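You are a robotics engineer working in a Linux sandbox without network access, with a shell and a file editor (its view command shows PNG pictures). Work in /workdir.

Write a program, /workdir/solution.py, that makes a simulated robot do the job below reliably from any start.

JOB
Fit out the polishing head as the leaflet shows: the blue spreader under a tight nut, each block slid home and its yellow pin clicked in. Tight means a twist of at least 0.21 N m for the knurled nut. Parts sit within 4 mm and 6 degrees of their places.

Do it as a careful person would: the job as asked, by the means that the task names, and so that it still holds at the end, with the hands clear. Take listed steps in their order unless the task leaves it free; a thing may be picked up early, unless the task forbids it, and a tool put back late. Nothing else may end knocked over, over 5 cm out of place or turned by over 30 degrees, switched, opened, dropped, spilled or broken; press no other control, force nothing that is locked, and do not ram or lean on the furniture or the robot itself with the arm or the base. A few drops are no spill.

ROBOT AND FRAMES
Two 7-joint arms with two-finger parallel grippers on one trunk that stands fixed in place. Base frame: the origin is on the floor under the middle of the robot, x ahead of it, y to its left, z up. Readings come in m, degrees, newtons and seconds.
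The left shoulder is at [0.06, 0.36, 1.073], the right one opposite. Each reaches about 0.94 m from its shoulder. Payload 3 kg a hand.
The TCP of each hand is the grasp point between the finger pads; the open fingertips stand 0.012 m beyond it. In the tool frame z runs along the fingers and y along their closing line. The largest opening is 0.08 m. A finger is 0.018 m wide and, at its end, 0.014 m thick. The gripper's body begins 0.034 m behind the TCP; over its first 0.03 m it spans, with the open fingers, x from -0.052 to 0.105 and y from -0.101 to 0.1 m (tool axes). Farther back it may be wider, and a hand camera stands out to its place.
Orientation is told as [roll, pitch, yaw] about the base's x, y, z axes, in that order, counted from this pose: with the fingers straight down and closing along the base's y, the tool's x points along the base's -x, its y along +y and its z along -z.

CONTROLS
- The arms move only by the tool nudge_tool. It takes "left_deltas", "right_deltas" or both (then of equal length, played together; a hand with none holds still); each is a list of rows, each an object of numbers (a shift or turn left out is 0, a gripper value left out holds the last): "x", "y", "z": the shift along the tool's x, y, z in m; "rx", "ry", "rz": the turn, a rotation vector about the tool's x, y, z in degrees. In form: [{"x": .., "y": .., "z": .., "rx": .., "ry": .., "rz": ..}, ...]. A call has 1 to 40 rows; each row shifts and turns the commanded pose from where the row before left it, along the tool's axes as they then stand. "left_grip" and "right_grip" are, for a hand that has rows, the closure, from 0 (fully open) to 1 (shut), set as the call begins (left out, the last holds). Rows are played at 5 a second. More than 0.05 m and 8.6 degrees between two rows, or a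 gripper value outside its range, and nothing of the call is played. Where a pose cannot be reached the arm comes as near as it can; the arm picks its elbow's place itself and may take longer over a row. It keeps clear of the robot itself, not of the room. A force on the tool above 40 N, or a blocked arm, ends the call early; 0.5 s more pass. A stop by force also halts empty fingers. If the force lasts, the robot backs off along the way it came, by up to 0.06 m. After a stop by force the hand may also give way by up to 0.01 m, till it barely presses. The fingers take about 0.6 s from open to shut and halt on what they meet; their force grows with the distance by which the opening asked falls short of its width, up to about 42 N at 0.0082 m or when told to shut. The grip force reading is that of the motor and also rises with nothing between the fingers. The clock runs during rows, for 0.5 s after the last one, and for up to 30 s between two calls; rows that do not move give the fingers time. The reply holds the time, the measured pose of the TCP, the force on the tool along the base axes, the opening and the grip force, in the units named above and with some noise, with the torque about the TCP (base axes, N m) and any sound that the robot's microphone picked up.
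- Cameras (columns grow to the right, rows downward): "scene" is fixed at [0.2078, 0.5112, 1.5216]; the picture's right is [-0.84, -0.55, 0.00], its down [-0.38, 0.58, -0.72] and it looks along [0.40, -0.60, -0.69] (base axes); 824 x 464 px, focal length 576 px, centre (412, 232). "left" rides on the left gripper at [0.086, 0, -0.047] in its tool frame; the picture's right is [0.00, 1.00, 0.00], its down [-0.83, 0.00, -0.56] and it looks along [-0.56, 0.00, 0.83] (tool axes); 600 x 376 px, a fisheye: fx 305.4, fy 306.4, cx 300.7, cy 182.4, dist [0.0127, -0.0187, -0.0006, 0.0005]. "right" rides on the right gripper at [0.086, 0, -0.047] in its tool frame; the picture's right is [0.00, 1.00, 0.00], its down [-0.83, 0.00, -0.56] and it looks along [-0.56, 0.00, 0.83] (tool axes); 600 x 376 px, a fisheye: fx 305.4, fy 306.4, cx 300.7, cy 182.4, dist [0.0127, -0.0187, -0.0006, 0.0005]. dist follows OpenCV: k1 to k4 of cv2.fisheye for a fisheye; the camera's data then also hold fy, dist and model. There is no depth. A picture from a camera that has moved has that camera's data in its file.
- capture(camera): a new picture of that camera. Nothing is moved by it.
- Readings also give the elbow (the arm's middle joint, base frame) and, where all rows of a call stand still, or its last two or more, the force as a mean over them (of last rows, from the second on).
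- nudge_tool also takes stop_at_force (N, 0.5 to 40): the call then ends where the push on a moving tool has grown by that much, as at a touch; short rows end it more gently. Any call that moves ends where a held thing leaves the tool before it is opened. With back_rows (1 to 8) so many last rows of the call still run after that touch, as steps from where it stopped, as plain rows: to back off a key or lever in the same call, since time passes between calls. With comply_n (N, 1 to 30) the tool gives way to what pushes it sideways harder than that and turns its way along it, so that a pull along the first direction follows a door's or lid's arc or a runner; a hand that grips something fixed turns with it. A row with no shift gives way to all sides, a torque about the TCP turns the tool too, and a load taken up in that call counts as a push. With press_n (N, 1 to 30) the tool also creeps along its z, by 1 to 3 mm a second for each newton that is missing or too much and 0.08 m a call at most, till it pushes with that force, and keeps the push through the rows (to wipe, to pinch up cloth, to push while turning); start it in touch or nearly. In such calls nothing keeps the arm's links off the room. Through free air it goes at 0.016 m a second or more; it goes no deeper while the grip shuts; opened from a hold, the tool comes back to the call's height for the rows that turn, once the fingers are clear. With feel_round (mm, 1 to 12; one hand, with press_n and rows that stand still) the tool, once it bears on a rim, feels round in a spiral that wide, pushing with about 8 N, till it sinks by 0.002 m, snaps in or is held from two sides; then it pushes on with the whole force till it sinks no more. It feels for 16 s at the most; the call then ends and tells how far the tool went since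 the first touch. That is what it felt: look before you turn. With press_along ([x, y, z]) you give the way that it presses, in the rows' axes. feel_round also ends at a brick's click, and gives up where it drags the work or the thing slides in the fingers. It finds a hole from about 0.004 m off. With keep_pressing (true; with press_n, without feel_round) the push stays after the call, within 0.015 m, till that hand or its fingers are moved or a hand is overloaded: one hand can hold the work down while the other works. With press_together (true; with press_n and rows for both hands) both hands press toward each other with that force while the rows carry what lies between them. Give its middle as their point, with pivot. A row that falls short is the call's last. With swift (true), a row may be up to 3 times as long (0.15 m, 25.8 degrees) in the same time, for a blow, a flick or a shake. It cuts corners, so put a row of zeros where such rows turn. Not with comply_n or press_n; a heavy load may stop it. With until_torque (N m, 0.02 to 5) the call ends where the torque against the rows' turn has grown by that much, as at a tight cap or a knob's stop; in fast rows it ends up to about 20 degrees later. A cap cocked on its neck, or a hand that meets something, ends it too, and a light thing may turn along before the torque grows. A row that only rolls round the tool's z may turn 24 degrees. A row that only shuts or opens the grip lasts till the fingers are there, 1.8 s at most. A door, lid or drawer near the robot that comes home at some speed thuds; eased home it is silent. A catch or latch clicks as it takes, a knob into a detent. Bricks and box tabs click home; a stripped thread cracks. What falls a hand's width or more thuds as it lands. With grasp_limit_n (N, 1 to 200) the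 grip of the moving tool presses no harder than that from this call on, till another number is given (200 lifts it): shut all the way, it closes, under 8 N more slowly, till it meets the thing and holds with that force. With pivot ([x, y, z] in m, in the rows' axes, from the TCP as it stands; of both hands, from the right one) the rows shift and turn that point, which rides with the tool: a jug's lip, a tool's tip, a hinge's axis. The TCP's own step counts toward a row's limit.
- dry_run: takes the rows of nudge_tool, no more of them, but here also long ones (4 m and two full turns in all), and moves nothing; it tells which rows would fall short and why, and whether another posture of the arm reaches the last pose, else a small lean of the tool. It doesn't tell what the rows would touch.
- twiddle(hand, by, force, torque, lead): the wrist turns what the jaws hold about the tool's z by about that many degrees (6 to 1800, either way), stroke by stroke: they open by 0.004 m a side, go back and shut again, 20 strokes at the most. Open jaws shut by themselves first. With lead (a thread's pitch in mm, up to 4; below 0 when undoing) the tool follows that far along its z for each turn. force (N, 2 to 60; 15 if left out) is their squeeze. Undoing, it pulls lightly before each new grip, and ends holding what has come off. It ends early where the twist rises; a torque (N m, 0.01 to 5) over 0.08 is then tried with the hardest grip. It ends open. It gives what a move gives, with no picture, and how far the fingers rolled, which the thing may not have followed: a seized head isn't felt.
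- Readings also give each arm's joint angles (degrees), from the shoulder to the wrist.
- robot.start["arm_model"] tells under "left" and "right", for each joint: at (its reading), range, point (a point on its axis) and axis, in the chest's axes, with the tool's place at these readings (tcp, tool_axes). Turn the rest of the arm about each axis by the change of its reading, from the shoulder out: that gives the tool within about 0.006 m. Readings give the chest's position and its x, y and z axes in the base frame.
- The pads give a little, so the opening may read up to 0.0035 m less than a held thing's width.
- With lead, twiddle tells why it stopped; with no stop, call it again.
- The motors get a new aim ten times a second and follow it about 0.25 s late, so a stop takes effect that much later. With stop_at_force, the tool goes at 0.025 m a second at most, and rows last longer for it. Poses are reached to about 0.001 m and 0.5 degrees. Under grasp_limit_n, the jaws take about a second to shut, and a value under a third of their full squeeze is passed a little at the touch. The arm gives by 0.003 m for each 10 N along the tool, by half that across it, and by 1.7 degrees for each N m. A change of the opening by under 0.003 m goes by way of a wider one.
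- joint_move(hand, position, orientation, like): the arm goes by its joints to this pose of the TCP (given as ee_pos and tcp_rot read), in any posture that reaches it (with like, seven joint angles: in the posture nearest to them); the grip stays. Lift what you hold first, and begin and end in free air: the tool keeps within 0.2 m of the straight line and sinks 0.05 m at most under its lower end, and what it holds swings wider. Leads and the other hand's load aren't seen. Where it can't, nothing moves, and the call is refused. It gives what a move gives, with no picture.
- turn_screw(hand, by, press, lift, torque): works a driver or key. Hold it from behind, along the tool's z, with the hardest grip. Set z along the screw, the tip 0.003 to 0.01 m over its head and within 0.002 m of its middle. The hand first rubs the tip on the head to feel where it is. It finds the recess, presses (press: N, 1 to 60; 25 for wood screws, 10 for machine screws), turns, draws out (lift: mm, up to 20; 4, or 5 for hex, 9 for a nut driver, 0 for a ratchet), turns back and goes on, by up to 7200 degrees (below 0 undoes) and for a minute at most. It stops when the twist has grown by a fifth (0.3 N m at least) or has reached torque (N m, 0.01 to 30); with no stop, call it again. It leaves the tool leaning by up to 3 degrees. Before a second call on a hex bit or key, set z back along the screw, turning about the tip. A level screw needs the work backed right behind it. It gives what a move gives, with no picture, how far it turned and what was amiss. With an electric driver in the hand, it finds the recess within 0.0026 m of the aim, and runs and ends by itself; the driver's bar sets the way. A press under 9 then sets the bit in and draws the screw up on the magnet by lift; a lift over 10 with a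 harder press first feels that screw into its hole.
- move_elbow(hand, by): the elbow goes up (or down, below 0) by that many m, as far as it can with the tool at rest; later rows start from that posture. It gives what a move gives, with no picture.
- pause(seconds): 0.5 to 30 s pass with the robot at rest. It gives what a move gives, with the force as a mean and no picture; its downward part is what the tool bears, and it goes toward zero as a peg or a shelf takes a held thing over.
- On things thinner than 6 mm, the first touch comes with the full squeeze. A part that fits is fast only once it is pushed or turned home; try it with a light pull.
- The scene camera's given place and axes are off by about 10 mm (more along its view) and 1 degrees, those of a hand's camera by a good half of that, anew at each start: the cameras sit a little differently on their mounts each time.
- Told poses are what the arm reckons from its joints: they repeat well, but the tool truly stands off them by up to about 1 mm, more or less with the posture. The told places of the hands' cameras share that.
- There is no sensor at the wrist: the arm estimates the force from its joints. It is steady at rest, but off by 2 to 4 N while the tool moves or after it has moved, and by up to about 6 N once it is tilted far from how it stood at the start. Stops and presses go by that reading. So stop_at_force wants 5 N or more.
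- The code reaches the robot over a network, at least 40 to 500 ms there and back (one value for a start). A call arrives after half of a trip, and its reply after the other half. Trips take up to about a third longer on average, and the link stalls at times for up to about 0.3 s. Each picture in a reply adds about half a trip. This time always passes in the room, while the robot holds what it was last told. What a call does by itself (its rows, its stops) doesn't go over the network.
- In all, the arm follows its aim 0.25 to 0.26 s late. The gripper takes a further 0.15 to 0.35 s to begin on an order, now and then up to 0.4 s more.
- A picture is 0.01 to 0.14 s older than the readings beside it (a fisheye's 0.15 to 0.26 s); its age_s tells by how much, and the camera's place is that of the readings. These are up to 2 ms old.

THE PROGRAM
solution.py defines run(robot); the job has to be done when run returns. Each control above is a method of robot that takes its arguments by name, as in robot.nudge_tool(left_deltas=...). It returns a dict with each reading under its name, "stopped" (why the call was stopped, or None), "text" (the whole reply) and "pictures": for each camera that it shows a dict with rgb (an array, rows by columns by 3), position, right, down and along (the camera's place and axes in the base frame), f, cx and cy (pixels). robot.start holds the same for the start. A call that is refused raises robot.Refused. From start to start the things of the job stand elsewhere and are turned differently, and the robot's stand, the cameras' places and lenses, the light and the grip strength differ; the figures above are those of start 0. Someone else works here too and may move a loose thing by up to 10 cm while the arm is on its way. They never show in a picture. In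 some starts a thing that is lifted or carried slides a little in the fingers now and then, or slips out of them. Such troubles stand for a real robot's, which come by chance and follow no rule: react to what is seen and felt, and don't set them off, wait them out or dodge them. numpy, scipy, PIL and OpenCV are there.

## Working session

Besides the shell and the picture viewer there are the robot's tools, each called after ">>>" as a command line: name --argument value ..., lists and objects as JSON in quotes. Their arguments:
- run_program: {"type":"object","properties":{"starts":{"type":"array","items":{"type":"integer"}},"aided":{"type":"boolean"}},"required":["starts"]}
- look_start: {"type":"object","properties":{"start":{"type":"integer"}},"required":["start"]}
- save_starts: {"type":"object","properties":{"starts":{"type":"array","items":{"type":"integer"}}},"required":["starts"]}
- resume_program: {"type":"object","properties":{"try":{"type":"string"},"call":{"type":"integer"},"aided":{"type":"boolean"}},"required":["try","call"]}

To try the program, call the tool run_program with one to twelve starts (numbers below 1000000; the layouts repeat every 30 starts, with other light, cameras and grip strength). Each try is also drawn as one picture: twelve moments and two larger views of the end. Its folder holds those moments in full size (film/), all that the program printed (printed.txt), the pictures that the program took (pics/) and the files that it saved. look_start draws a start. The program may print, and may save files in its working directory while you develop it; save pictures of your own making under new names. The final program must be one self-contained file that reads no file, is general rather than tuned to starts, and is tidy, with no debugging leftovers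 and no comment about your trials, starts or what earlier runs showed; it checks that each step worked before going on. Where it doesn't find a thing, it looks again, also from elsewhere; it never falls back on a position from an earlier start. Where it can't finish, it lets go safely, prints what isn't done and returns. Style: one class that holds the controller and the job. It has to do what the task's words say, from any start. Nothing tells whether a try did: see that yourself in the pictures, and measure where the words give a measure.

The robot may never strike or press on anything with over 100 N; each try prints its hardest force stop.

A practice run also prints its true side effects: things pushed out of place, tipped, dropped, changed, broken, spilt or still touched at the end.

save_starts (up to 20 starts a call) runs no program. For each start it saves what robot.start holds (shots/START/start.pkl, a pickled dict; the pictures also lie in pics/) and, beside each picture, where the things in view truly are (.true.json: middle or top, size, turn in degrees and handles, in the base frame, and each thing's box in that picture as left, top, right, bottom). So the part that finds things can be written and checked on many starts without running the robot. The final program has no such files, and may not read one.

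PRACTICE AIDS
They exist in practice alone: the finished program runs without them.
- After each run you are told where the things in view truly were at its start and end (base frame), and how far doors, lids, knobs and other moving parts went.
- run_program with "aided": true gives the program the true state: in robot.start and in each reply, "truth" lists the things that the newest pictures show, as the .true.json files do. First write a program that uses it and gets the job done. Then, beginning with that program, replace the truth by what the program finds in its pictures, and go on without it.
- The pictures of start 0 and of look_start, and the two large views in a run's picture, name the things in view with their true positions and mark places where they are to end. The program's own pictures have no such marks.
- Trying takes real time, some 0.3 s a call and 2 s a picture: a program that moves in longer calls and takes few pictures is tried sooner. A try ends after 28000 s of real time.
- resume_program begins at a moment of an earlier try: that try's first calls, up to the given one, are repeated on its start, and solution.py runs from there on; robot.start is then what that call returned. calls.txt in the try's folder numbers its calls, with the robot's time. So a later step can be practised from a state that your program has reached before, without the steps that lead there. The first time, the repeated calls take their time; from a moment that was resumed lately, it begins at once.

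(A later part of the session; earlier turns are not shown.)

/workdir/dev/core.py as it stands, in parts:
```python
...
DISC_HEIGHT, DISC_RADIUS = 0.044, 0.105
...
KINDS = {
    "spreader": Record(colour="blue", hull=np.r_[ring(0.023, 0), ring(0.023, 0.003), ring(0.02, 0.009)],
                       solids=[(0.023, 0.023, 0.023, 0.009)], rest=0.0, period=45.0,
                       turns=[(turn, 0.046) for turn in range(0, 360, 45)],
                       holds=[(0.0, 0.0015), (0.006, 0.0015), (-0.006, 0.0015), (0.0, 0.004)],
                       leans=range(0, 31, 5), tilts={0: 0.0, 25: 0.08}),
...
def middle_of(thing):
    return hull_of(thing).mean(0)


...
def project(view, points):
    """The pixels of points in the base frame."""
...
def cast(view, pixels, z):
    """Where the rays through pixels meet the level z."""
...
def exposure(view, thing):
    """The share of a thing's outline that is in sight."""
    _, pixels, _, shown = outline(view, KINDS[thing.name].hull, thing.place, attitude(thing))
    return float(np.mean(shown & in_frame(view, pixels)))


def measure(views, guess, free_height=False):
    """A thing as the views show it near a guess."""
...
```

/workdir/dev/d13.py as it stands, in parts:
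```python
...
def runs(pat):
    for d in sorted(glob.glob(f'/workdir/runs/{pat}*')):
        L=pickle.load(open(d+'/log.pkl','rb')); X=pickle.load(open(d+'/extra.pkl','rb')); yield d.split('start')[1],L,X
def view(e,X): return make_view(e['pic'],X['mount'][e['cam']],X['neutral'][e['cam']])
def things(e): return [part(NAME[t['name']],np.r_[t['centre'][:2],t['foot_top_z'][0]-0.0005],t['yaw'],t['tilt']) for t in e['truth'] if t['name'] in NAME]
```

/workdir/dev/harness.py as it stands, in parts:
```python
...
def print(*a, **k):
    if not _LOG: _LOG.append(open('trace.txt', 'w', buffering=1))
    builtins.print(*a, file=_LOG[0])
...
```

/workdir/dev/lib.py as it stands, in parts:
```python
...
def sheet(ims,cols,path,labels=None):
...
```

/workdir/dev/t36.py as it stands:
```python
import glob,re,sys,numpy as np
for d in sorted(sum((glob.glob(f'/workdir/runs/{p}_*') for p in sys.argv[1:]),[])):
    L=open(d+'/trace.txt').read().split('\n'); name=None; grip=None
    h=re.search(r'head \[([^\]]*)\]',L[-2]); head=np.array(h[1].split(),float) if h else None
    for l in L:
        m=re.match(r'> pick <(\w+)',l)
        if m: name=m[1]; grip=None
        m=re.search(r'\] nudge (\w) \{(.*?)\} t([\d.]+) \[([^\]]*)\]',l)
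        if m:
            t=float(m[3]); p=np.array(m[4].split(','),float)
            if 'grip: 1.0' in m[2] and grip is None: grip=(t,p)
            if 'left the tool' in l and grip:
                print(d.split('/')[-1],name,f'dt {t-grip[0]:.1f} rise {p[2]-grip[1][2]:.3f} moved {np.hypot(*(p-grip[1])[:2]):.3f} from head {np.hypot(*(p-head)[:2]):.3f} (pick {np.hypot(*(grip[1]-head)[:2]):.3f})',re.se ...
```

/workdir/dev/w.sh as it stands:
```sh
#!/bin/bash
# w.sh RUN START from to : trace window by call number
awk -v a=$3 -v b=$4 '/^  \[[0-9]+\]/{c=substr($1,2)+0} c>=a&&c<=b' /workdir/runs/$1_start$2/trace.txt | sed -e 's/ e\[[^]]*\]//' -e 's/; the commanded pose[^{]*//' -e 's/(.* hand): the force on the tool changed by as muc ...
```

```bash
cd /workdir/dev && for s in 205 207 208 209 211; do echo "-- $s"; grep -E '^(>|<|!|    )' ../runs/018_start$s/trace.txt | grep -v '^< bring\|sag' | tail -14 | cut -c1-260; done
```

```text
-- 205
> pick <block@[ 0.5929 -0.0741  0.7191] y174 t0 right lean0 off[0.    0.    0.029] turnNone way0 sw0.000 w0.034 cost1 yaws -6>45 seat [ 0.7552 -0.1648  0.7631] t0.0 final=True>
    measure <block@[ 0.5925 -0.0738  0.7191] y174.3 t0 s0.99>
    measure <block@[ 0.5921 -0.0739  0.7196] y174.0 t0 s0.95>
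< pick = True
> fit_block <block@[ 0.5921 -0.0739  0.7196] y174 t0 right lean0 off[0.    0.    0.029] turnNone way0 sw0.000 w0.034 cost1 yaws -6>45 seat [ 0.7552 -0.1648  0.7631] t0.0 final=True>
    measure <seat block [ 0.755  -0.1658  0.7631] s0.98>
< is_seated = True
> pick <pin@[ 0.6305 -0.2457  0.7281] y0 t0 right lean30 off[0.    0.    0.037] turnNone way0 sw0.000 w0.016 cost48 yaws 20>225 seat [ 0.8617 -0.0578  0.7501] t0.0 final=True>
    measure <pin@[ 0.6299 -0.2454  0.7281] y0.0 t0 s1.00>
    measure <pin@[ 0.6307 -0.245   0.7259] y0.0 t0 s0.97>
< pick = True
> fit_pin <pin@[ 0.6299 -0.2454  0.7281] y0 t0 right lean30 off[0.    0.    0.037] turnNone way0 sw0.000 w0.016 cost48 yaws 20>225 seat [ 0.8617 -0.0578  0.7501] t0.0 final=True>
    measure <seat pin [ 0.8607 -0.0585  0.7501] s1.00>
< is_seated = True
-- 207
> pick <pin@[ 0.6737 -0.257   0.7284] y0 t0 right lean30 off[0.    0.    0.037] turnNone way0 sw0.000 w0.016 cost49 yaws 50>225 seat [ 0.8621 -0.059   0.7504] t0.0 final=True>
    measure <pin@[ 0.6735 -0.2573  0.7284] y0.0 t0 s1.00>
    measure <pin@[ 0.6741 -0.2564  0.7252] y0.0 t0 s1.00>
< pick = True
> fit_pin <pin@[ 0.6735 -0.2573  0.7284] y0 t0 right lean30 off[0.    0.    0.037] turnNone way0 sw0.000 w0.016 cost49 yaws 50>225 seat [ 0.8621 -0.059   0.7504] t0.0 final=True>
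    measure <seat pin [ 0.8605 -0.0605  0.7504] s1.00>
< is_seated = True
> pick <pin@[ 0.6515 -0.1388  0.7284] y0 t0 right lean20 off[0.    0.    0.036] turnNone way0 sw0.000 w0.016 cost35 yaws 30>135 seat [ 0.8619 -0.1919  0.7504] t0.0 final=True>
    measure <pin@[ 0.6518 -0.1394  0.7284] y0.0 t0 s0.99>
    measure <pin@[ 0.6534 -0.1385  0.7247] y0.0 t0 s0.55>
< pick = True
> fit_pin <pin@[ 0.6518 -0.1394  0.7284] y0 t0 right lean20 off[0.    0.    0.036] turnNone way0 sw0.000 w0.016 cost35 yaws 30>135 seat [ 0.8619 -0.1919  0.7504] t0.0 final=True>
    measure <seat pin [ 0.8617 -0.1914  0.7504] s1.00>
< is_seated = True
-- 208
> pick <block@[ 0.5859 -0.2013  0.7193] y22 t0 right lean0 off[0.    0.    0.029] turnNone way0 sw0.000 w0.034 cost4 yaws 22>225 seat [ 0.7356 -0.0853  0.7633] t0.0 final=True>
    measure <block@[ 0.5848 -0.2014  0.7193] y22.4 t0 s1.00>
    measure <block@[ 0.5841 -0.2014  0.7203] y22.3 t0 s0.96>
< pick = True
> fit_block <block@[ 0.5841 -0.2014  0.7203] y22 t0 right lean0 off[0.    0.    0.029] turnNone way0 sw0.000 w0.034 cost4 yaws 22>225 seat [ 0.7356 -0.0853  0.7633] t0.0 final=True>
    measure <seat block [ 0.7357 -0.0854  0.7633] s0.93>
< is_seated = True
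> pick <block@[0.5049 0.1074 0.7193] y70 t0 right lean0 off[0.    0.    0.029] turnNone way0 sw0.000 w0.034 cost3 yaws 70>135 seat [ 0.7354 -0.166   0.7633] t0.0 final=True>
    measure <block@[0.5047 0.1065 0.7193] y68.3 t0 s1.00>
    measure <block@[0.5047 0.1067 0.7188] y68.5 t0 s1.00>
< pick = True
> fit_block <block@[0.5047 0.1067 0.7193] y69 t0 right lean0 off[0.    0.    0.029] turnNone way0 sw0.000 w0.034 cost3 yaws 68>135 seat [ 0.7354 -0.166   0.7633] t0.0 final=True>
    measure <seat block [ 0.7363 -0.1662  0.7633] s1.00>
< is_seated = True
-- 209
    measure <pin@[ 0.6041 -0.099   0.728 ] y0.0 t0 s1.00>
    measure <pin@[ 0.6046 -0.0983  0.7252] y0.0 t0 s1.00>
< pick = True
> fit_pin <pin@[ 0.6041 -0.099   0.728 ] y0 t0 left lean40 off[0.   0.   0.04] turnNone way0 sw0.000 w0.016 cost138 yaws 40>-155 seat [0.8624 0.0411 0.75  ] t0.0 final=True>
> press_pin left
    measure <seat pin [0.8626 0.0411 0.75  ] s1.00>
< is_seated = True
> pick <pin@[ 0.5968 -0.1787  0.728 ] y0 t0 right lean30 off[-0.003  0.     0.037] turnNone way0 sw0.000 w0.016 cost88 yaws 30>145 seat [ 0.8624 -0.0919  0.75  ] t0.0 final=True>
    measure <pin@[ 0.5976 -0.1791  0.728 ] y0.0 t0 s0.99>
    measure <pin@[ 0.5994 -0.178   0.7225] y0.0 t0 s0.67>
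< pick = True
> fit_pin <pin@[ 0.5976 -0.1791  0.728 ] y0 t0 right lean30 off[-0.003  0.     0.037] turnNone way0 sw0.000 w0.016 cost88 yaws 30>145 seat [ 0.8624 -0.0919  0.75  ] t0.0 final=True>
    measure <seat pin [ 0.8622 -0.0911  0.75  ] s1.00>
< is_seated = True
-- 211
> pick <pin@[ 0.6487 -0.2624  0.728 ] y0 t0 right lean30 off[0.    0.    0.037] turnNone way0 sw0.000 w0.016 cost48 yaws 50>225 seat [ 0.861  -0.0592  0.75  ] t0.0 final=True>
    measure <pin@[ 0.6482 -0.2627  0.728 ] y0.0 t0 s1.00>
    measure <pin@[ 0.6491 -0.2617  0.7251] y0.0 t0 s0.98>
< pick = True
> fit_pin <pin@[ 0.6482 -0.2627  0.728 ] y0 t0 right lean30 off[0.    0.    0.037] turnNone way0 sw0.000 w0.016 cost48 yaws 50>225 seat [ 0.861  -0.0592  0.75  ] t0.0 final=True>
    measure <seat pin [ 0.8612 -0.0593  0.75  ] s1.00>
< is_seated = True
> pick <pin@[ 0.6267 -0.1444  0.728 ] y0 t0 right lean20 off[0.    0.    0.036] turnNone way0 sw0.000 w0.016 cost34 yaws 20>135 seat [ 0.861  -0.1921  0.75  ] t0.0 final=True>
    measure <pin@[ 0.6264 -0.1446  0.728 ] y0.0 t0 s0.99>
    measure <pin@[ 0.6282 -0.1439  0.7249] y0.0 t0 s0.70>
< pick = True
> fit_pin <pin@[ 0.6264 -0.1446  0.728 ] y0 t0 right lean20 off[0.    0.    0.036] turnNone way0 sw0.000 w0.016 cost34 yaws 20>135 seat [ 0.861  -0.1921  0.75  ] t0.0 final=True>
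    measure <seat pin [ 0.861  -0.1918  0.75  ] s0.99>
< is_seated = True
```

```bash
cd /workdir/dev && cat t18.py; cat d13.py; cat ms.py
```

```text
import pickle,lib,time,sys
from core import *
NAME={'water spreader':'spreader','knurled nut':'nut','abrasive block':'block','locking pin':'pin','pin rack':'rack'}
H=pickle.load(open('heads.pkl','rb'))
def world(i):
    class R: start=lib.start(i)
    f=HeadFitter(R); f.head=np.array([*H[i][:2],0.764]); f.slot_yaw=45.; f.state=dict(f.state)
    for t in lib.truth(i):
        if t['name'] in NAME and not any(flat_distance(t['centre'],o.place)<0.003 for o in f.loose):
            f.loose.append(part(NAME[t['name']],np.r_[t['centre'][:2],t['foot_top_z'][0]],t['yaw'],score=1,range=.2))
    pins=[t for t in f.loose if t.name=='pin']
    if not any(t.name=='rack' for t in f.loose): f.loose.append(part('rack',np.mean([p.place for p in pins],0)-0.009*UP,pins[0].yaw))
    for a in range(15):
        for b in range(15): f.clutter.add((int((f.head[0]+0.008)/.006)+(a if b<2 else 0),int((f.head[1]+0.155)/.006)+3*b*(b>1)))
    f.firm_ground=[t.place[:2] for t in f.loose]+[f.head[:2]]
    return f
def show(f,p):
    pose=holding(p,changed(p.seat,place=p.seat.entry[0]),p.place_yaw); seat=p.seat
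    return f"{seat.name[0]}{p.hand[0].upper()}{int(p.lean) if p.lean else ''}"+('L' if p.width==.042 else '')+('x' if p.offset[0] else '')+('S' if p.sweep else '')+('h' if p.offset[2]-fingertip_depth(p.lean)>KINDS[seat.name].holds[0][1]+.001 else '')+(f'd{wrap(p.place_yaw-seat.yaw,180):.0f}' if seat.name=='pin' and abs(wrap(p.place_yaw-seat.yaw,180))>6 else '')+(f'({p.cost:.0f},s{1000*f.slack(p.hand,*pose):.0f})' if p.cost>55 else '')
def do(f,seat,out):
    for _ in range(3):
        p=f.plan_for([seat]); f.forget(p.thing)
        for h in HANDS: f.state[h+'_ee_pos']=f.head if h==p.hand else f.arm[h].rest
        s=show(f,p)
        if p.seat.final: out.append(s); f.fitted.append(seat); return
        out.append(s+'>'); f.loose.append(part(seat.name,p.seat.place,p.seat.yaw,p.seat.tilt))
    out.append('LOOP')
if __name__=='__main__':
  for i in eval(sys.argv[1]):
    f=world(i); out=[]; t0=time.time()
    for seat in f.seats():
        try: do(f,seat,out)
        except RuntimeError as e:
            out.append(f'**{seat.name}**')
            f.fitted.append(seat); f.forget(next((t for t in f.loose if t.name==seat.name),None))
    print(i,' '.join(out),f'{time.time()-t0:.0f}s',flush=True)
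import pickle,glob,numpy as np
from core import *
NAME={'water spreader':'spreader','knurled nut':'nut','abrasive block':'block','locking pin':'pin','pin rack':'rack'}
def runs(pat):
    for d in sorted(glob.glob(f'/workdir/runs/{pat}*')):
        L=pickle.load(open(d+'/log.pkl','rb')); X=pickle.load(open(d+'/extra.pkl','rb')); yield d.split('start')[1],L,X
def view(e,X): return make_view(e['pic'],X['mount'][e['cam']],X['neutral'][e['cam']])
def things(e): return [part(NAME[t['name']],np.r_[t['centre'][:2],t['foot_top_z'][0]-0.0005],t['yaw'],t['tilt']) for t in e['truth'] if t['name'] in NAME]
"""ms.py RUN "start:idx,idx start:idx" [cols] -> contact sheet over several starts"""
import sys,glob
from lib import *
ims,labels=[],[]
for item in sys.argv[2].split():
    st,ii=item.split(':'); L=pickle.load(open(f'/workdir/runs/{sys.argv[1]}_start{st}/log.pkl','rb'))
    for i in ii.split(','):
        k=int(i) if i[0]!='c' else next(j for j,e in enumerate(L) if int(e['tag'].split()[0][1:])>=int(i[1:]))
        ims.append(L[k]['pic']['rgb']); labels.append(f"s{st} #{k} {L[k]['tag']}")
sheet(ims,int(sys.argv[3]) if len(sys.argv)>3 else 3,'/workdir/v/a.png',labels)
```

```bash
cd /workdir/dev && grep -n "def fit(self" -A22 part2_014.py; cat > t37.py <<'EOF'
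import sys
from d13 import *
for s,L,X in runs('018'):
    if s not in sys.argv[1:]: continue
    for i,e in enumerate(L):
        if not e['tag'].endswith('pick') and not e['tag'].endswith('set_down'): continue
        v=view(e,X)
        T=things(e)
        out=[]
        for t in T:
            if np.linalg.norm(t.place-v.origin)<0.3 and t.place[2]<0.74:
                t.tilt=0; t.place[2]=X['head'][2]-DISC_HEIGHT+KINDS[t.name].rest
                ex=exposure(v,t); sc=measure([v],t).score
                if ex>0.95 and sc<0.3: out.append((t.name,np.round(t.place,3).tolist(),round(sc,2),np.round(project(v,middle_of(t))).tolist()))
        if out: print(s,i,e['tag'],out)
EOF
python3 t37.py 205 207 208 209 211
```

```text
679:    def fit(self, seat):
680-        """Fits a part on a seat, starting afresh after any trouble."""
681-        fitters = {"spreader": self.fit_spreader, "nut": self.fit_nut, "block": self.fit_block, "pin": self.fit_pin}
682-        for _ in range(10):
683-            self.survey()
684-            plan = self.plan_for(seat)
685-            try:
686-                if not self.pick(plan):
687-                    continue
688-                if not plan.seat.final:
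689-                    self.set_down(plan, plan.seat, plan.place_yaw)
690-                    continue
691-                fitters[seat.name](plan)
692-                self.check(plan.hand, seat)
693-                self.fitted.append(seat)
694-                return
695-            except (RuntimeError, self.robot.Refused) as trouble:
696-                print("Trouble:", trouble)
697-                self.recover(plan)
698-        raise RuntimeError(f"the {seat.name} could not be fitted")
699-
700-    def check(self, hand, seat):
701-        view = self.among(self.look(hand), seat)
205 42 c235 pick [('pin', [0.675, -0.135, 0.728], 0.0, [220.0, 323.0])]
205 47 c260 pick [('pin', [0.66, -0.172, 0.728], 0.0, [404.0, 339.0]), ('pin', [0.645, -0.209, 0.728], 0.04, [358.0, 302.0])]
207 11 c41 pick [('block', [0.605, 0.151, 0.719], 0.22, [451.0, 336.0])]
207 13 c47 pick [('block', [0.605, 0.151, 0.719], 0.25, [428.0, 312.0])]
207 49 c268 pick [('pin', [0.658, -0.178, 0.728], 0.03, [407.0, 329.0]), ('pin', [0.666, -0.218, 0.728], 0.0, [359.0, 296.0])]
208 38 c203 pick [('block', [0.484, 0.257, 0.719], 0.14, [390.0, 342.0]), ('block', [0.636, 0.182, 0.719], 0.25, [172.0, 325.0])]
209 21 c86 pick [('block', [0.615, 0.04, 0.719], 0.18, [386.0, 324.0])]
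209 46 c259 pick [('pin', [0.607, -0.059, 0.728], 0.03, [360.0, 332.0])]
209 51 c290 pick [('pin', [0.6, -0.139, 0.728], 0.0, [360.0, 292.0])]
209 52 c294 pick [('pin', [0.6, -0.139, 0.728], 0.03, [380.0, 335.0])]
209 53 c298 pick [('pin', [0.6, -0.139, 0.728], 0.0, [381.0, 338.0])]
211 11 c39 pick [('nut', [0.773, 0.27, 0.719], 0.0, [391.0, 301.0])]
211 15 c57 set_down [('block', [0.744, 0.071, 0.719], 0.21, [399.0, 347.0])]
211 57 c300 pick [('pin', [0.634, -0.184, 0.728], 0.25, [411.0, 349.0]), ('pin', [0.641, -0.223, 0.728], 0.07, [362.0, 316.0])]
```

```bash
cd /workdir/dev && python3 ms.py 018 "205:42,47 208:38 211:11" 2
```

```text
(no output)
```

View /workdir/v/a.png

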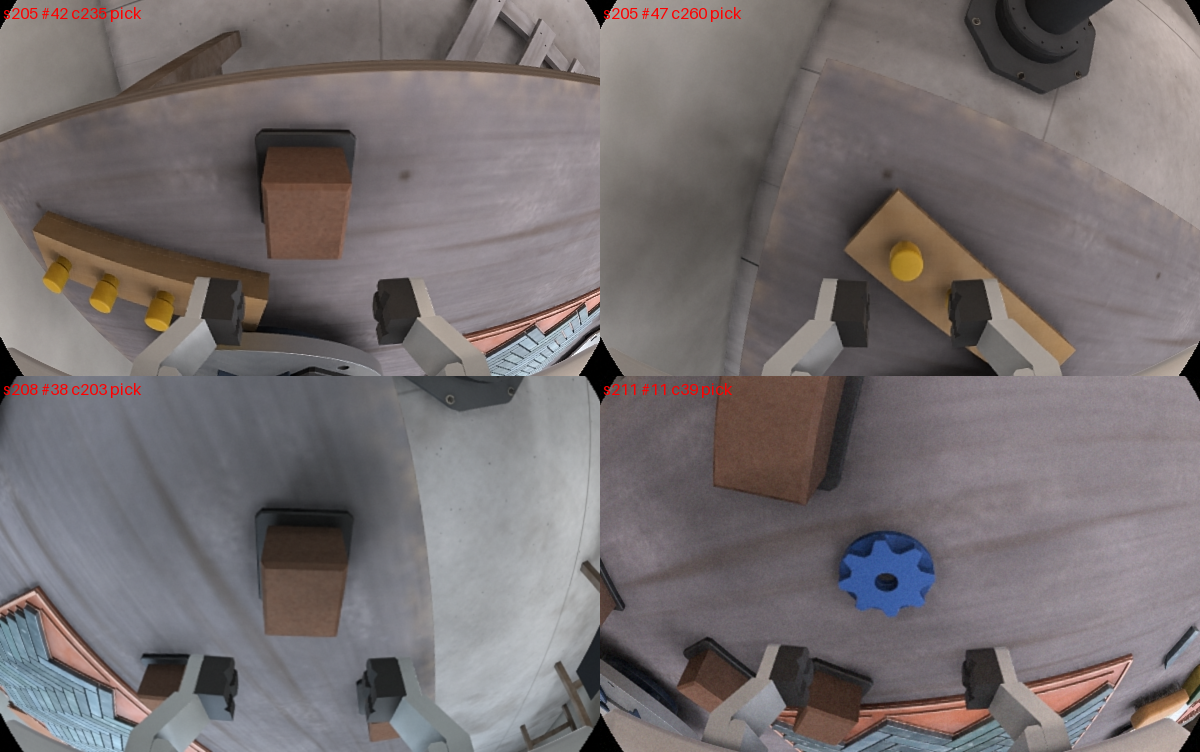

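```bash
cd /workdir/dev && grep -E '^(>|<|!|    |Trouble)' ../runs/018_start200/trace.txt | grep -v '^< bring\|sag' | tail -52 | cut -c1-230; ./w.sh 018 200 414 424 300
```

```text
> pick <pin@[ 0.6122 -0.0266  0.7283] y0 t0 right lean0 off[0.    0.    0.034] turnNone way0 sw0.000 w0.016 cost3 yaws 30>45 seat [ 0.7293 -0.091   0.7503] t0.0 final=True>
    measure <pin@[ 0.6127 -0.0272  0.7283] y0.0 t0 s0.87>
    measure <pin@[ 0.6162 -0.0251  0.7221] y0.0 t0 s0.66>
< pick = True
> fit_pin <pin@[ 0.6127 -0.0272  0.7283] y0 t0 right lean0 off[0.    0.    0.034] turnNone way0 sw0.000 w0.016 cost3 yaws 30>45 seat [ 0.7293 -0.091   0.7503] t0.0 final=True>
    measure <seat pin [ 0.7292 -0.0905  0.7503] s0.90>
< is_seated = True
> inspect
    measure <seat spreader [ 0.7976 -0.0236  0.7683] s0.74>
< is_seated = True
    measure <seat nut [ 0.7979 -0.0234  0.7773] s0.98>
< is_seated = True
    measure <seat block [0.8372 0.0167 0.7633] s0.83>
    measure <seat block [0.8381 0.0171 0.7633] s0.42>
    measure <seat block [0.8374 0.0167 0.7633] s0.85>
< is_seated = True
    measure <seat block [ 0.8375 -0.0653  0.7633] s0.77>
    measure <seat block [ 0.8378 -0.065   0.7633] s0.76>
    measure <seat block [ 0.8353 -0.0664  0.7633] s0.84>
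< is_seated = True
    measure <seat block [0.7559 0.0178 0.7633] s0.71>
< is_seated = True
    measure <seat block [ 0.755  -0.066   0.7633] s0.94>
< is_seated = True
    measure <seat pin [0.8624 0.0417 0.7503] s0.03>
    measure <seat pin [0.8624 0.0417 0.7503] s0.00>
    measure <seat pin [0.8589 0.0396 0.7503] s0.24>
    measure <seat pin [0.863  0.044  0.7503] s0.27>
< is_seated = False
    measure <seat pin [ 0.8606 -0.0903  0.7503] s0.68>
< is_seated = True
    measure <seat pin [0.7306 0.0441 0.7503] s0.47>
< is_seated = True
    measure <seat pin [ 0.7298 -0.0901  0.7503] s1.00>
< is_seated = True
> examine pin [0.864  0.0417 0.7748]
    locate <pin@[0.8621 0.0418 0.7503] y0.0 t0 s0.80>
> pick <pin@[0.8621 0.0418 0.7503] y0 t0 left lean25 off[-0.003  0.     0.037] turnNone way0 sw-0.028 w0.016 cost147 yaws -150>-30 seat [0.6159 0.0553 0.7193] t0 final=False>
    measure <pin@[0.8614 0.0422 0.7503] y0.0 t0 s1.00>
    measure <pin@[0.8612 0.0415 0.749 ] y0.0 t0 s1.00>
! pick: RuntimeError('the fingers missed the pin')
Trouble: the fingers missed the pin
> recover <pin@[0.8621 0.0418 0.7503] y0 t0 left lean25 off[-0.003  0.     0.037] turnNone way0 sw-0.028 w0.016 cost147 yaws -150>-30 seat [0.6159 0.0553 0.7193] t0 final=False>
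> pick <pin@[0.8614 0.0422 0.7503] y0 t0 left lean30 off[0.003 0.    0.037] turnNone way0 sw0.028 w0.016 cost160 yaws 100>-30 seat [0.6159 0.0553 0.7193] t0 final=False>
    measure <pin@[0.8607 0.0425 0.7503] y0.0 t0 s0.66>
    measure <pin@[0.8633 0.0488 0.7396] y0.0 t0 s0.80>
! pick: RuntimeError('the fingers missed the pin')
Trouble: the fingers missed the pin
> recover <pin@[0.8614 0.0422 0.7503] y0 t0 left lean30 off[0.003 0.    0.037] turnNone way0 sw0.028 w0.016 cost160 yaws 100>-30 seat [0.6159 0.0553 0.7193] t0 final=False>
> pick <pin@[0.8607 0.0425 0.7503] y0 t0 left lean30 off[0.   0.   0.04] turnNone way0 sw-0.028 w0.016 cost178 yaws -140>-30 seat [0.6159 0.0553 0.7193] t0 final=False>
    measure <pin@[0.8588 0.0379 0.7503] y0.0 t0 s0.89>
< pick = False
  [414] l {14 grip: 0.0} t722.2 [0.8507 0.0672 0.8369] [0.1 25.1 -150.1] F[1.2 -1.0 0.6] Tz0.22 w0.0798 q[13 72 24 45 -51 57 -106]  
  [415] pause r {seconds: 0.5} t723.2 [0.3897 -0.36 1.0529] [0.1 0.0 0.2] F[0.3 0.7 -0.9] Tz0.02 w0.08 q[1 -39 -1 158 -1 62 0]  
  [416] pic#78 left
    measure <pin@[0.8614 0.0422 0.7503] y0.0 t0 s1.00>
  [417] l {2} t724.5 [0.8504 0.0686 0.8224] [0.1 25.1 -150.0] F[1.3 -1.2 -1.8] Tz0.09 w0.0798 q[13 74 23 44 -51 56 -106]  
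  [418] l {8 stop_at_force: 7.0} t726.6 [0.8502 0.0679 0.7885] [0.1 25.1 -150.1] F[0.7 0.3 1.1] Tz-0.05 w0.0798 q[15 79 22 39 -51 55 -107]  
  [419] pause r {seconds: 0.5} t727.7 [0.3898 -0.3599 1.0529] [0.1 0.0 0.2] F[0.1 1.8 -0.3] Tz0.05 w0.08 q[1 -39 -1 158 -1 62 0]  
  [420] pic#79 left
    measure <pin@[0.8612 0.0415 0.749 ] y0.0 t0 s1.00>
  [421] l {2 stop_at_force: 10.0} t728.8 [0.8503 0.0679 0.7867] [0.1 25.1 -150.1] F[0.2 0.0 1.4] Tz0.13 w0.0798 q[15 79 22 38 -51 55 -107]  
  [422] l {2 grip: 1.0} t729.9 [0.8487 0.0633 0.7918] [0.0 25.3 -146.4] F[1.2 -5.2 0.6] Tz-0.07 w0.0602 q[18 84 22 28 -49 60 -106] STOP:row 1 (left hand): the force on the tool passed its limit at 97 N (the readings are from after the  
! pick: RuntimeError('the fingers missed the pin')
Trouble: the fingers missed the pin
> recover <pin@[0.8621 0.0418 0.7503] y0 t0 left lean25 off[-0.003  0.     0.037] turnNone way0 sw-0.028 w0.016 cost147 yaws -150>-30 seat [0.6159 0.0553 0.7193] t0 final=False>
  [423] l {2 grip: 0.148} t731.0 [0.8522 0.0626 0.7905] [0.5 25.1 -148.7] F[0.5 1.2 0.1] Tz-0.02 w0.0678 q[17 82 22 32 -50 57 -108]  
  [424] l {6} t732.9 [0.8517 0.063 0.8599] [0.0 25.3 -148.9] F[1.2 -0.8 -1.0] Tz0.09 w0.0678 q[14 71 23 43 -49 59 -106]  
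> pick <pin@[0.8614 0.0422 0.7503] y0 t0 left lean30 off[0.003 0.    0.037] turnNone way0 sw0.028 w0.016 cost160 yaws 100>-30 seat [0.6159 0.0553 0.7193] t0 final=False>
```

```bash
cd /workdir/dev && ./w.sh 018 200 113 126 260; echo; ./w.sh 018 204 126 136 260; echo; ./w.sh 018 203 36 56 260
```

```text
  [113] r {2 grip: 0.5} t187.9 [0.7951 -0.0255 0.7952] [2.1 -1.0 -51.0] F[1.6 1.3 -0.2] Tz0.04 w0.0398 q[23 75 3 39 -4 64 77]  
  [114] r {12} t191.3 [0.7976 -0.0233 0.7967] [-0.4 3.0 -170.2] F[0.4 0.5 0.1] Tz0.01 w0.0398 q[15 78 27 36 -29 67 -158]  
  [115] r {2 grip: 0.7} t193.7 [0.798 -0.0246 0.7965] [-0.2 2.9 -170.3] F[-0.8 -1.4 0.1] Tz-0.02 w0.0288 q[15 78 27 36 -29 67 -158]  
  [116] r {13 until_torque: 0.3} t198.8 [0.7955 -0.026 0.7942] [1.8 -1.3 -50.5] F[-8.0 -6.6 4.4] Tz0.1 w0.029 q[25 76 -1 37 0 65 75]  
  [117] r {2 grip: 0.5} t200.9 [0.7955 -0.026 0.7943] [1.7 -1.4 -50.6] F[0.8 0.3 1.7] Tz0.03 w0.0398 q[25 76 -1 37 0 65 75]  
  [118] r {12} t204.0 [0.7994 -0.0222 0.7981] [-0.6 2.8 -169.8] F[0.4 0.5 0.3] Tz0.12 w0.0398 q[17 80 23 32 -24 68 -160]  
  [119] r {2 grip: 0.7} t205.3 [0.8 -0.0244 0.7975] [-0.4 2.9 -170.2] F[4.6 -0.2 0.2] Tz0.02 w0.029 q[17 79 23 33 -24 68 -160]  
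  [120] r {13 until_torque: 0.3} t207.8 [0.7949 -0.0253 0.7958] [-1.0 -0.8 79.2] F[15.4 13.1 0.6] Tz0.17 w0.0288 q[21 78 11 34 -12 68 -52] STOP:row 7 (right hand): the force on the tool passed its limit at 42 N (the readings are from after the 
  [121] r {2 grip: 0.5} t209.9 [0.7949 -0.0254 0.7958] [-1.0 -0.9 79.2] F[1.3 -0.4 1.1] Tz-0.12 w0.0398 q[21 79 11 32 -12 69 -52]  
  [122] r {2} t210.9 [0.7961 -0.0279 0.7962] [-1.3 0.1 99.5] F[-0.1 0.9 -0.6] Tz0.1 w0.0398 q[20 79 13 31 -14 70 -72]  
  [123] r {2 grip: 1.0} t212.3 [0.7956 -0.0283 0.7965] [-1.1 0.0 99.5] F[-2.4 0.8 0.7] Tz0.07 w0.0293 q[20 79 13 31 -14 70 -72]  
  [124] r {20 until_torque: 0.28} t217.2 [0.7936 -0.0259 0.7957] [-0.4 -1.0 39.6] F[-6.5 1.2 3.0] Tz0.0 w0.0286 q[22 78 8 33 -8 68 -13]  
< tighten = False
  [125] r {2 grip: 0.5} t218.8 [0.7935 -0.0258 0.7957] [-0.4 -1.0 39.7] F[1.0 0.1 1.6] Tz0.1 w0.0397 q[22 78 8 34 -8 68 -13]  
  [126] r {8} t221.2 [0.7966 -0.027 0.7971] [-0.2 1.4 -170.7] F[-0.2 0.8 1.4] Tz0.1 w0.0397 q[19 80 18 30 -19 70 -161]  

  [126] r {2 grip: 0.5} t238.8 [0.6967 -0.1243 0.7955] [-0.2 -0.7 35.5] F[-1.8 1.6 0.6] Tz-0.04 w0.0394 q[2 46 21 95 -23 42 -2]  
  [127] r {8} t241.0 [0.6883 -0.1237 0.7946] [0.2 0.1 -174.1] F[-1.3 1.7 -1.3] Tz-0.11 w0.0394 q[-17 56 44 94 -49 51 -138]  
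  [128] r {2 grip: 0.7} t242.3 [0.6882 -0.1256 0.794] [0.1 -0.1 -174.7] F[-2.0 -3.6 0.6] Tz-0.11 w0.0292 q[-17 56 44 95 -48 51 -138]  
  [129] r {12 until_torque: 0.3} t245.3 [0.6941 -0.124 0.7948] [0.5 -0.5 -54.9] F[13.9 2.1 -0.9] Tz-0.09 w0.0286 q[17 44 4 97 -5 39 78]  
  [130] r {2 grip: 0.5} t246.9 [0.6941 -0.124 0.7949] [0.5 -0.5 -54.9] F[-1.2 1.4 -0.7] Tz-0.1 w0.0397 q[17 44 4 97 -5 39 78]  
  [131] r {8} t249.1 [0.6903 -0.1233 0.7941] [-0.1 0.2 95.9] F[-0.6 1.8 -0.2] Tz0.02 w0.0397 q[-7 50 31 95 -34 45 -55]  
  [132] r {2 grip: 1.0} t250.2 [0.6952 -0.1246 0.7953] [-0.1 -0.3 95.8] F[0.6 0.6 -2.2] Tz-0.11 w0.0286 q[-7 50 32 94 -34 45 -56] STOP:row 1 (right hand): the force on the tool passed its limit at 40 N (the readings are from after the 
  [133] r {20 until_torque: 0.28} t255.7 [0.6948 -0.1253 0.796] [-0.1 -0.2 35.4] F[-1.1 0.2 -0.6] Tz-0.09 w0.0289 q[2 46 20 96 -22 42 -2]  
< tighten = False
  [134] r {2 grip: 0.5} t257.1 [0.6947 -0.1253 0.796] [-0.1 -0.2 35.4] F[-2.0 0.9 -0.7] Tz-0.09 w0.04 q[2 46 20 96 -22 42 -2]  
  [135] r {8} t259.4 [0.6955 -0.1244 0.7956] [-0.3 0.2 -174.2] F[-1.0 0.7 0.5] Tz-0.1 w0.04 q[-17 56 44 93 -48 51 -140]  
  [136] r {2 grip: 0.7} t260.7 [0.6962 -0.1251 0.7958] [-0.1 0.1 -174.4] F[-1.3 -2.7 0.8] Tz-0.02 w0.0286 q[-16 56 44 93 -48 51 -139]  

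  [36] pic#10 left
> pick <spreader@[0.7716 0.2965 0.7194] y12 t0 left lean30 off[0.    0.    0.016] turnNone way0 sw0.000 w0.046 cost41 yaws -78>-225 seat [ 0.7944 -0.0745  0.7684] t0.0 final=True>
  [37] l {21 grip: 0.275} t72.8 [0.7718 0.2964 0.7858] [-0.1 29.8 -78.3] F[0.1 0.3 -1.0] Tz-0.06 w0.0579 q[0 61 18 67 -45 73 -46]  
  [38] pause r {seconds: 0.5} t74.1 [0.3898 -0.3599 1.0533] [-0.2 0.1 0.1] F[0.7 -1.8 -0.2] Tz0.17 w0.08 q[0 -39 0 157 0 62 0]  
  [39] pic#11 left
    measure <spreader@[0.7707 0.295  0.7194] y11.9 t0 s0.87>
  [40] l {2} t76.1 [0.7713 0.2943 0.7702] [-0.1 29.8 -78.3] F[-0.4 1.0 -1.4] Tz-0.28 w0.0579 q[1 63 17 66 -45 72 -46]  
  [41] l {8 stop_at_force: 7.0} t78.6 [0.7708 0.295 0.741] [0.5 30.1 -77.5] F[-0.9 -0.1 0.3] Tz-0.13 w0.0579 q[2 67 16 64 -46 71 -44] STOP:row 8 force
! pick: RuntimeError('the fingers met something on their way down to the spreader')
Trouble: the fingers met something on their way down to the spreader
> recover <spreader@[0.7716 0.2965 0.7194] y12 t0 left lean30 off[0.    0.    0.016] turnNone way0 sw0.000 w0.046 cost41 yaws -78>-225 seat [ 0.7944 -0.0745  0.7684] t0.0 final=True>
  [42] l {2 grip: 0.176} t80.1 [0.7707 0.2944 0.7409] [0.6 30.0 -77.5] F[-0.9 0.1 1.8] Tz-0.14 w0.0658 q[2 67 16 64 -46 71 -44]  
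  [43] l {10} t83.0 [0.7712 0.2941 0.8593] [-0.1 30.2 -77.5] F[0.5 0.8 -1.8] Tz-0.12 w0.0659 q[1 54 18 69 -42 78 -48]  
> pick <spreader@[0.7707 0.295  0.7194] y12 t0 left lean25 off[0.    0.    0.016] turnNone way0 sw0.000 w0.046 cost43 yaws 57>-225 seat [ 0.7944 -0.0745  0.7684] t0.0 final=True>
  [44] l {23 grip: 0.275} t88.5 [0.7709 0.2952 0.7855] [0.0 25.1 56.8] F[-0.3 0.7 -0.6] Tz0.09 w0.0579 q[-10 62 16 66 8 68 53]  
  [45] pause r {seconds: 0.5} t89.8 [0.3898 -0.3599 1.0533] [-0.2 0.1 0.1] F[0.0 -0.9 -1.2] Tz0.09 w0.08 q[0 -39 0 157 0 62 0]  
  [46] pic#12 left
    measure <spreader@[0.7706 0.2955 0.7194] y12.1 t0 s0.89>
  [47] l {2} t91.5 [0.7708 0.2958 0.7701] [0.0 25.1 56.8] F[0.0 -0.2 -0.4] Tz0.14 w0.0579 q[-10 63 15 65 8 67 52]  
  [48] l {8 stop_at_force: 7.0} t93.9 [0.7705 0.2953 0.7413] [-0.1 25.1 57.2] F[0.1 1.3 1.4] Tz0.03 w0.0579 q[-9 67 15 63 8 66 52] STOP:row 8 force
! pick: RuntimeError('the fingers met something on their way down to the spreader')
Trouble: the fingers met something on their way down to the spreader
> recover <spreader@[0.7707 0.295  0.7194] y12 t0 left lean25 off[0.    0.    0.016] turnNone way0 sw0.000 w0.046 cost43 yaws 57>-225 seat [ 0.7944 -0.0745  0.7684] t0.0 final=True>
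  [49] l {2 grip: 0.176} t95.5 [0.7705 0.2954 0.7414] [-0.1 25.1 57.3] F[0.3 1.5 1.2] Tz0.08 w0.0659 q[-9 67 15 63 8 66 52]  
  [50] l {10} t98.2 [0.7708 0.2955 0.8587] [0.0 25.1 57.3] F[0.7 1.7 0.4] Tz0.0 w0.0659 q[-10 54 16 68 9 72 54]  
> pick <spreader@[0.7706 0.2955 0.7194] y12 t0 left lean20 off[0.    0.    0.016] turnNone way0 sw0.000 w0.046 cost65 yaws -33>-225 seat [ 0.7944 -0.0745  0.7684] t0.0 final=True>
  [51] l {21 grip: 0.275} t103.6 [0.7709 0.2956 0.7859] [0.0 20.2 -33.1] F[-1.1 0.9 -0.1] Tz0.06 w0.0579 q[0 66 15 55 -22 80 -18]  
  [52] pause r {seconds: 0.5} t104.8 [0.3898 -0.3598 1.0533] [-0.2 0.1 0.1] F[1.3 -0.7 -0.9] Tz-0.02 w0.08 q[0 -39 0 157 0 62 0]  
  [53] pic#13 left
    measure <spreader@[0.7709 0.2952 0.7194] y12.0 t0 s0.86>
  [54] l {2} t106.8 [0.7704 0.2945 0.7703] [0.0 20.2 -33.1] F[0.4 0.7 -0.6] Tz0.14 w0.0579 q[0 68 14 54 -22 79 -17]  
  [55] l {8 stop_at_force: 7.0} t109.1 [0.7708 0.2947 0.7374] [0.0 20.2 -33.1] F[-0.5 0.1 -0.4] Tz-0.11 w0.0579 q[0 72 14 50 -22 78 -18]  
  [56] pause r {seconds: 0.5} t110.4 [0.3898 -0.3599 1.0533] [-0.2 0.1 0.1] F[1.6 -1.0 -2.7] Tz0.09 w0.08 q[0 -39 0 157 0 62 0]  
```

```bash
cd /workdir/dev && cat t32.py; python3 t36.py 018
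```

```text
from t18 import *
def sh(p): return f"{p.hand[0].upper()}{p.lean+p.way*p.thing.tilt:.0f}>{p.lean+p.way*p.seat.tilt:.0f}({p.cost:.0f})"+"E"*(p.width==.036)+"S"*bool(p.sweep)
rng=np.random.default_rng(int(sys.argv[2])); stats=[]
for i in eval(sys.argv[1]):
    out=[];t0=time.time()
    for rep in range(4):
        f=world(i); seats=f.seats(); k=6+rng.integers(4)
        f.fitted=seats[:k]; pins=[t for t in f.loose if t.name=='pin']; rack=[t for t in f.loose if t.name=='rack']
        f.loose=rack+pins[k-5:]
        while True:
            p=rack[0].place+rng.uniform(0,1)*(f.head-rack[0].place)+np.r_[rng.normal(0,.06,2),0]; p[2]=f.bench+.008
            t=part('pin',p,rng.uniform(0,360),90,score=1,range=.2)
            if len(sys.argv)>3: t=part('pin',p+[0,0,.028],0,180,score=1,range=.2)
            ends=np.array([p,p+.036*attitude(t)[:,2]])
            g=gaps(ends,f.columns(f.loose)).min()
            if g>0.008 and f.in_work_area(p): break
        f.loose.append(t); s=f'[{1000*g:.0f}]'; ok=False
        for _ in range(4):
            try: p=f.plan_for(seats[k:])
            except RuntimeError: break
            if p.thing is not t: break
            s+=sh(p)
            if p.seat.final: s+=f'h{[q is p.seat for q in seats].index(True)-6}'; ok=True; break
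            f.forget(t); t=part('pin',np.r_[p.seat.place[:2],f.bench+.008] if p.seat.tilt else p.seat.place,p.seat.yaw,min(90,p.seat.tilt)); f.loose.append(t); s+='~' if p.seat.tilt else '^'
        out.append(s+('' if ok else f'FAIL{np.round(t.place-f.head,2)[:2]}y{t.yaw:.0f}')); stats.append(ok)
    print(i,' '.join(out),f'{time.time()-t0:.0f}s',flush=True)
print(np.mean(stats))
018_start201 nut dt 7.0 rise 0.113 moved 0.024 from head 0.165 (pick 0.190) row 8 deltas: 29
018_start204 block dt 5.2 rise 0.100 moved 0.097 from head 0.282 (pick 0.378) row 7 deltas: 22
018_start204 block dt 5.1 rise 0.101 moved 0.129 from head 0.218 (pick 0.341) row 8 deltas: 16
018_start204 block dt 3.9 rise 0.026 moved 0.001 from head 0.342 (pick 0.342) row 1 deltas: 16
```

```bash
cd /workdir/dev && python3 ms.py 018 "203:11,12 201:c105,c111,c114,c117" 3
```

```text
(no output)
```

View /workdir/v/a.png

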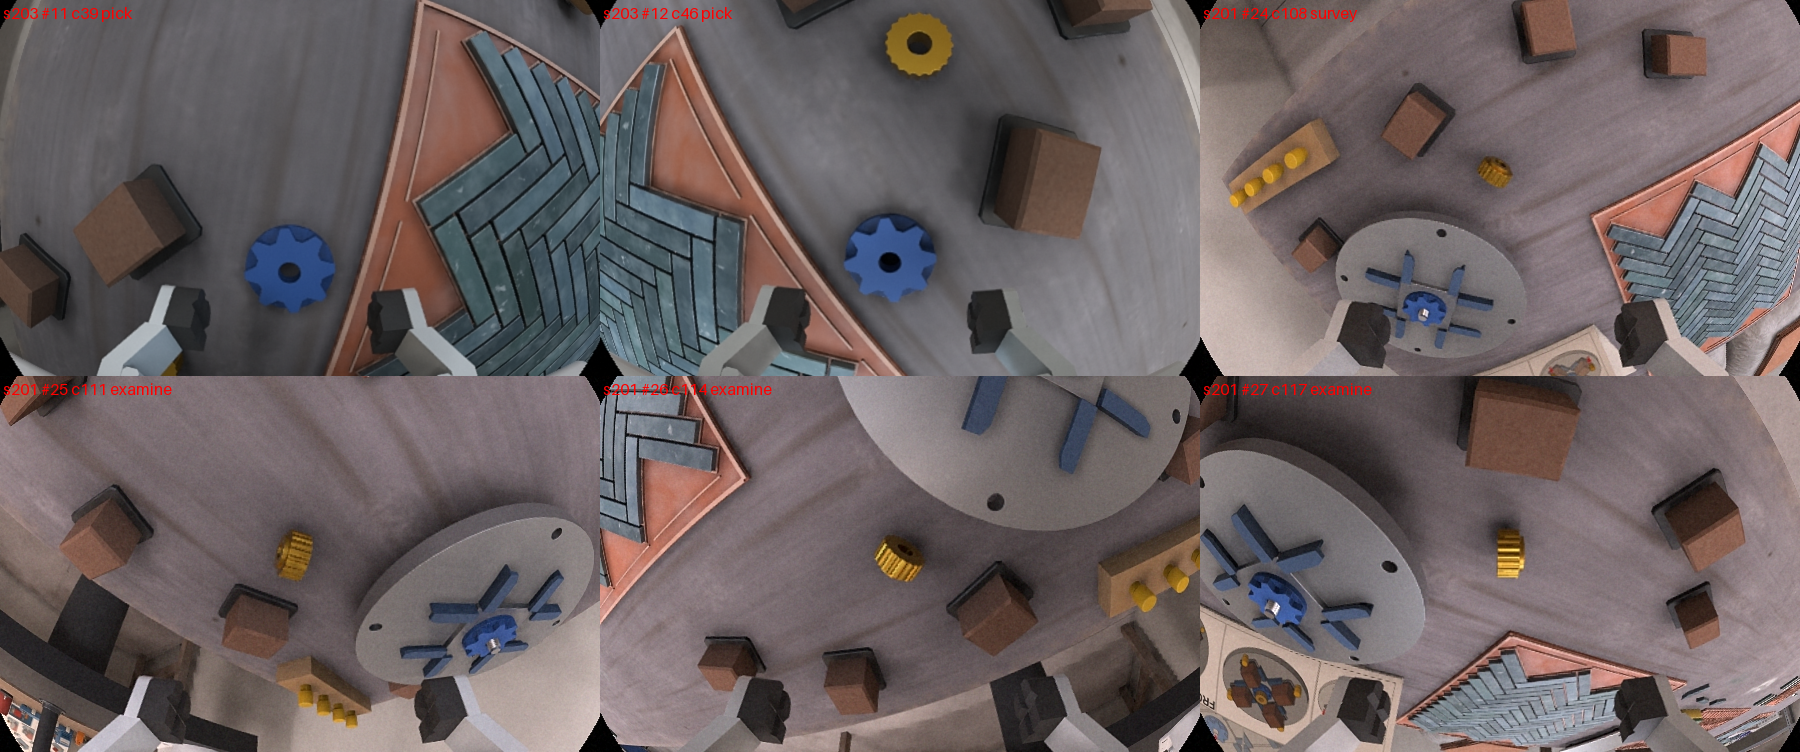

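```bash
cd /workdir/dev && cat > t38.py <<'EOF'
import sys
from d13 import *
from lib import sheet
for s,L,X in runs('018_start203'):
    ims=[]
    for i in (10,11,12):
        v=view(L[i],X)
        m=cv2.erode(v.masks['salmon'],np.ones((3,3)))>0.7
        im=v.rgb.copy(); im[m]=(255,0,255); ims.append(im)
        rows,cols=np.nonzero(m); P=cast(v,np.c_[cols,rows],0.7245)
        steep=np.hypot(*(P-v.origin)[:,:2].T)<v.origin[2]-0.7195
        P=P[steep]; near=P[np.abs(P[:,1]-0.295)<0.02]
        print(i,v.origin.round(3),len(P),near[:,0].min() if len(near) else None)
    sheet(ims,3,'/workdir/v/a.png',['']*3)
EOF
python3 t38.py
```

```text
10 [ 0.811 -0.075  0.94 ] 313 None
11 [0.764 0.351 0.872] 8670 0.8109078863894615
12 [0.733 0.246 0.867] 10670 0.8119461494590189
```

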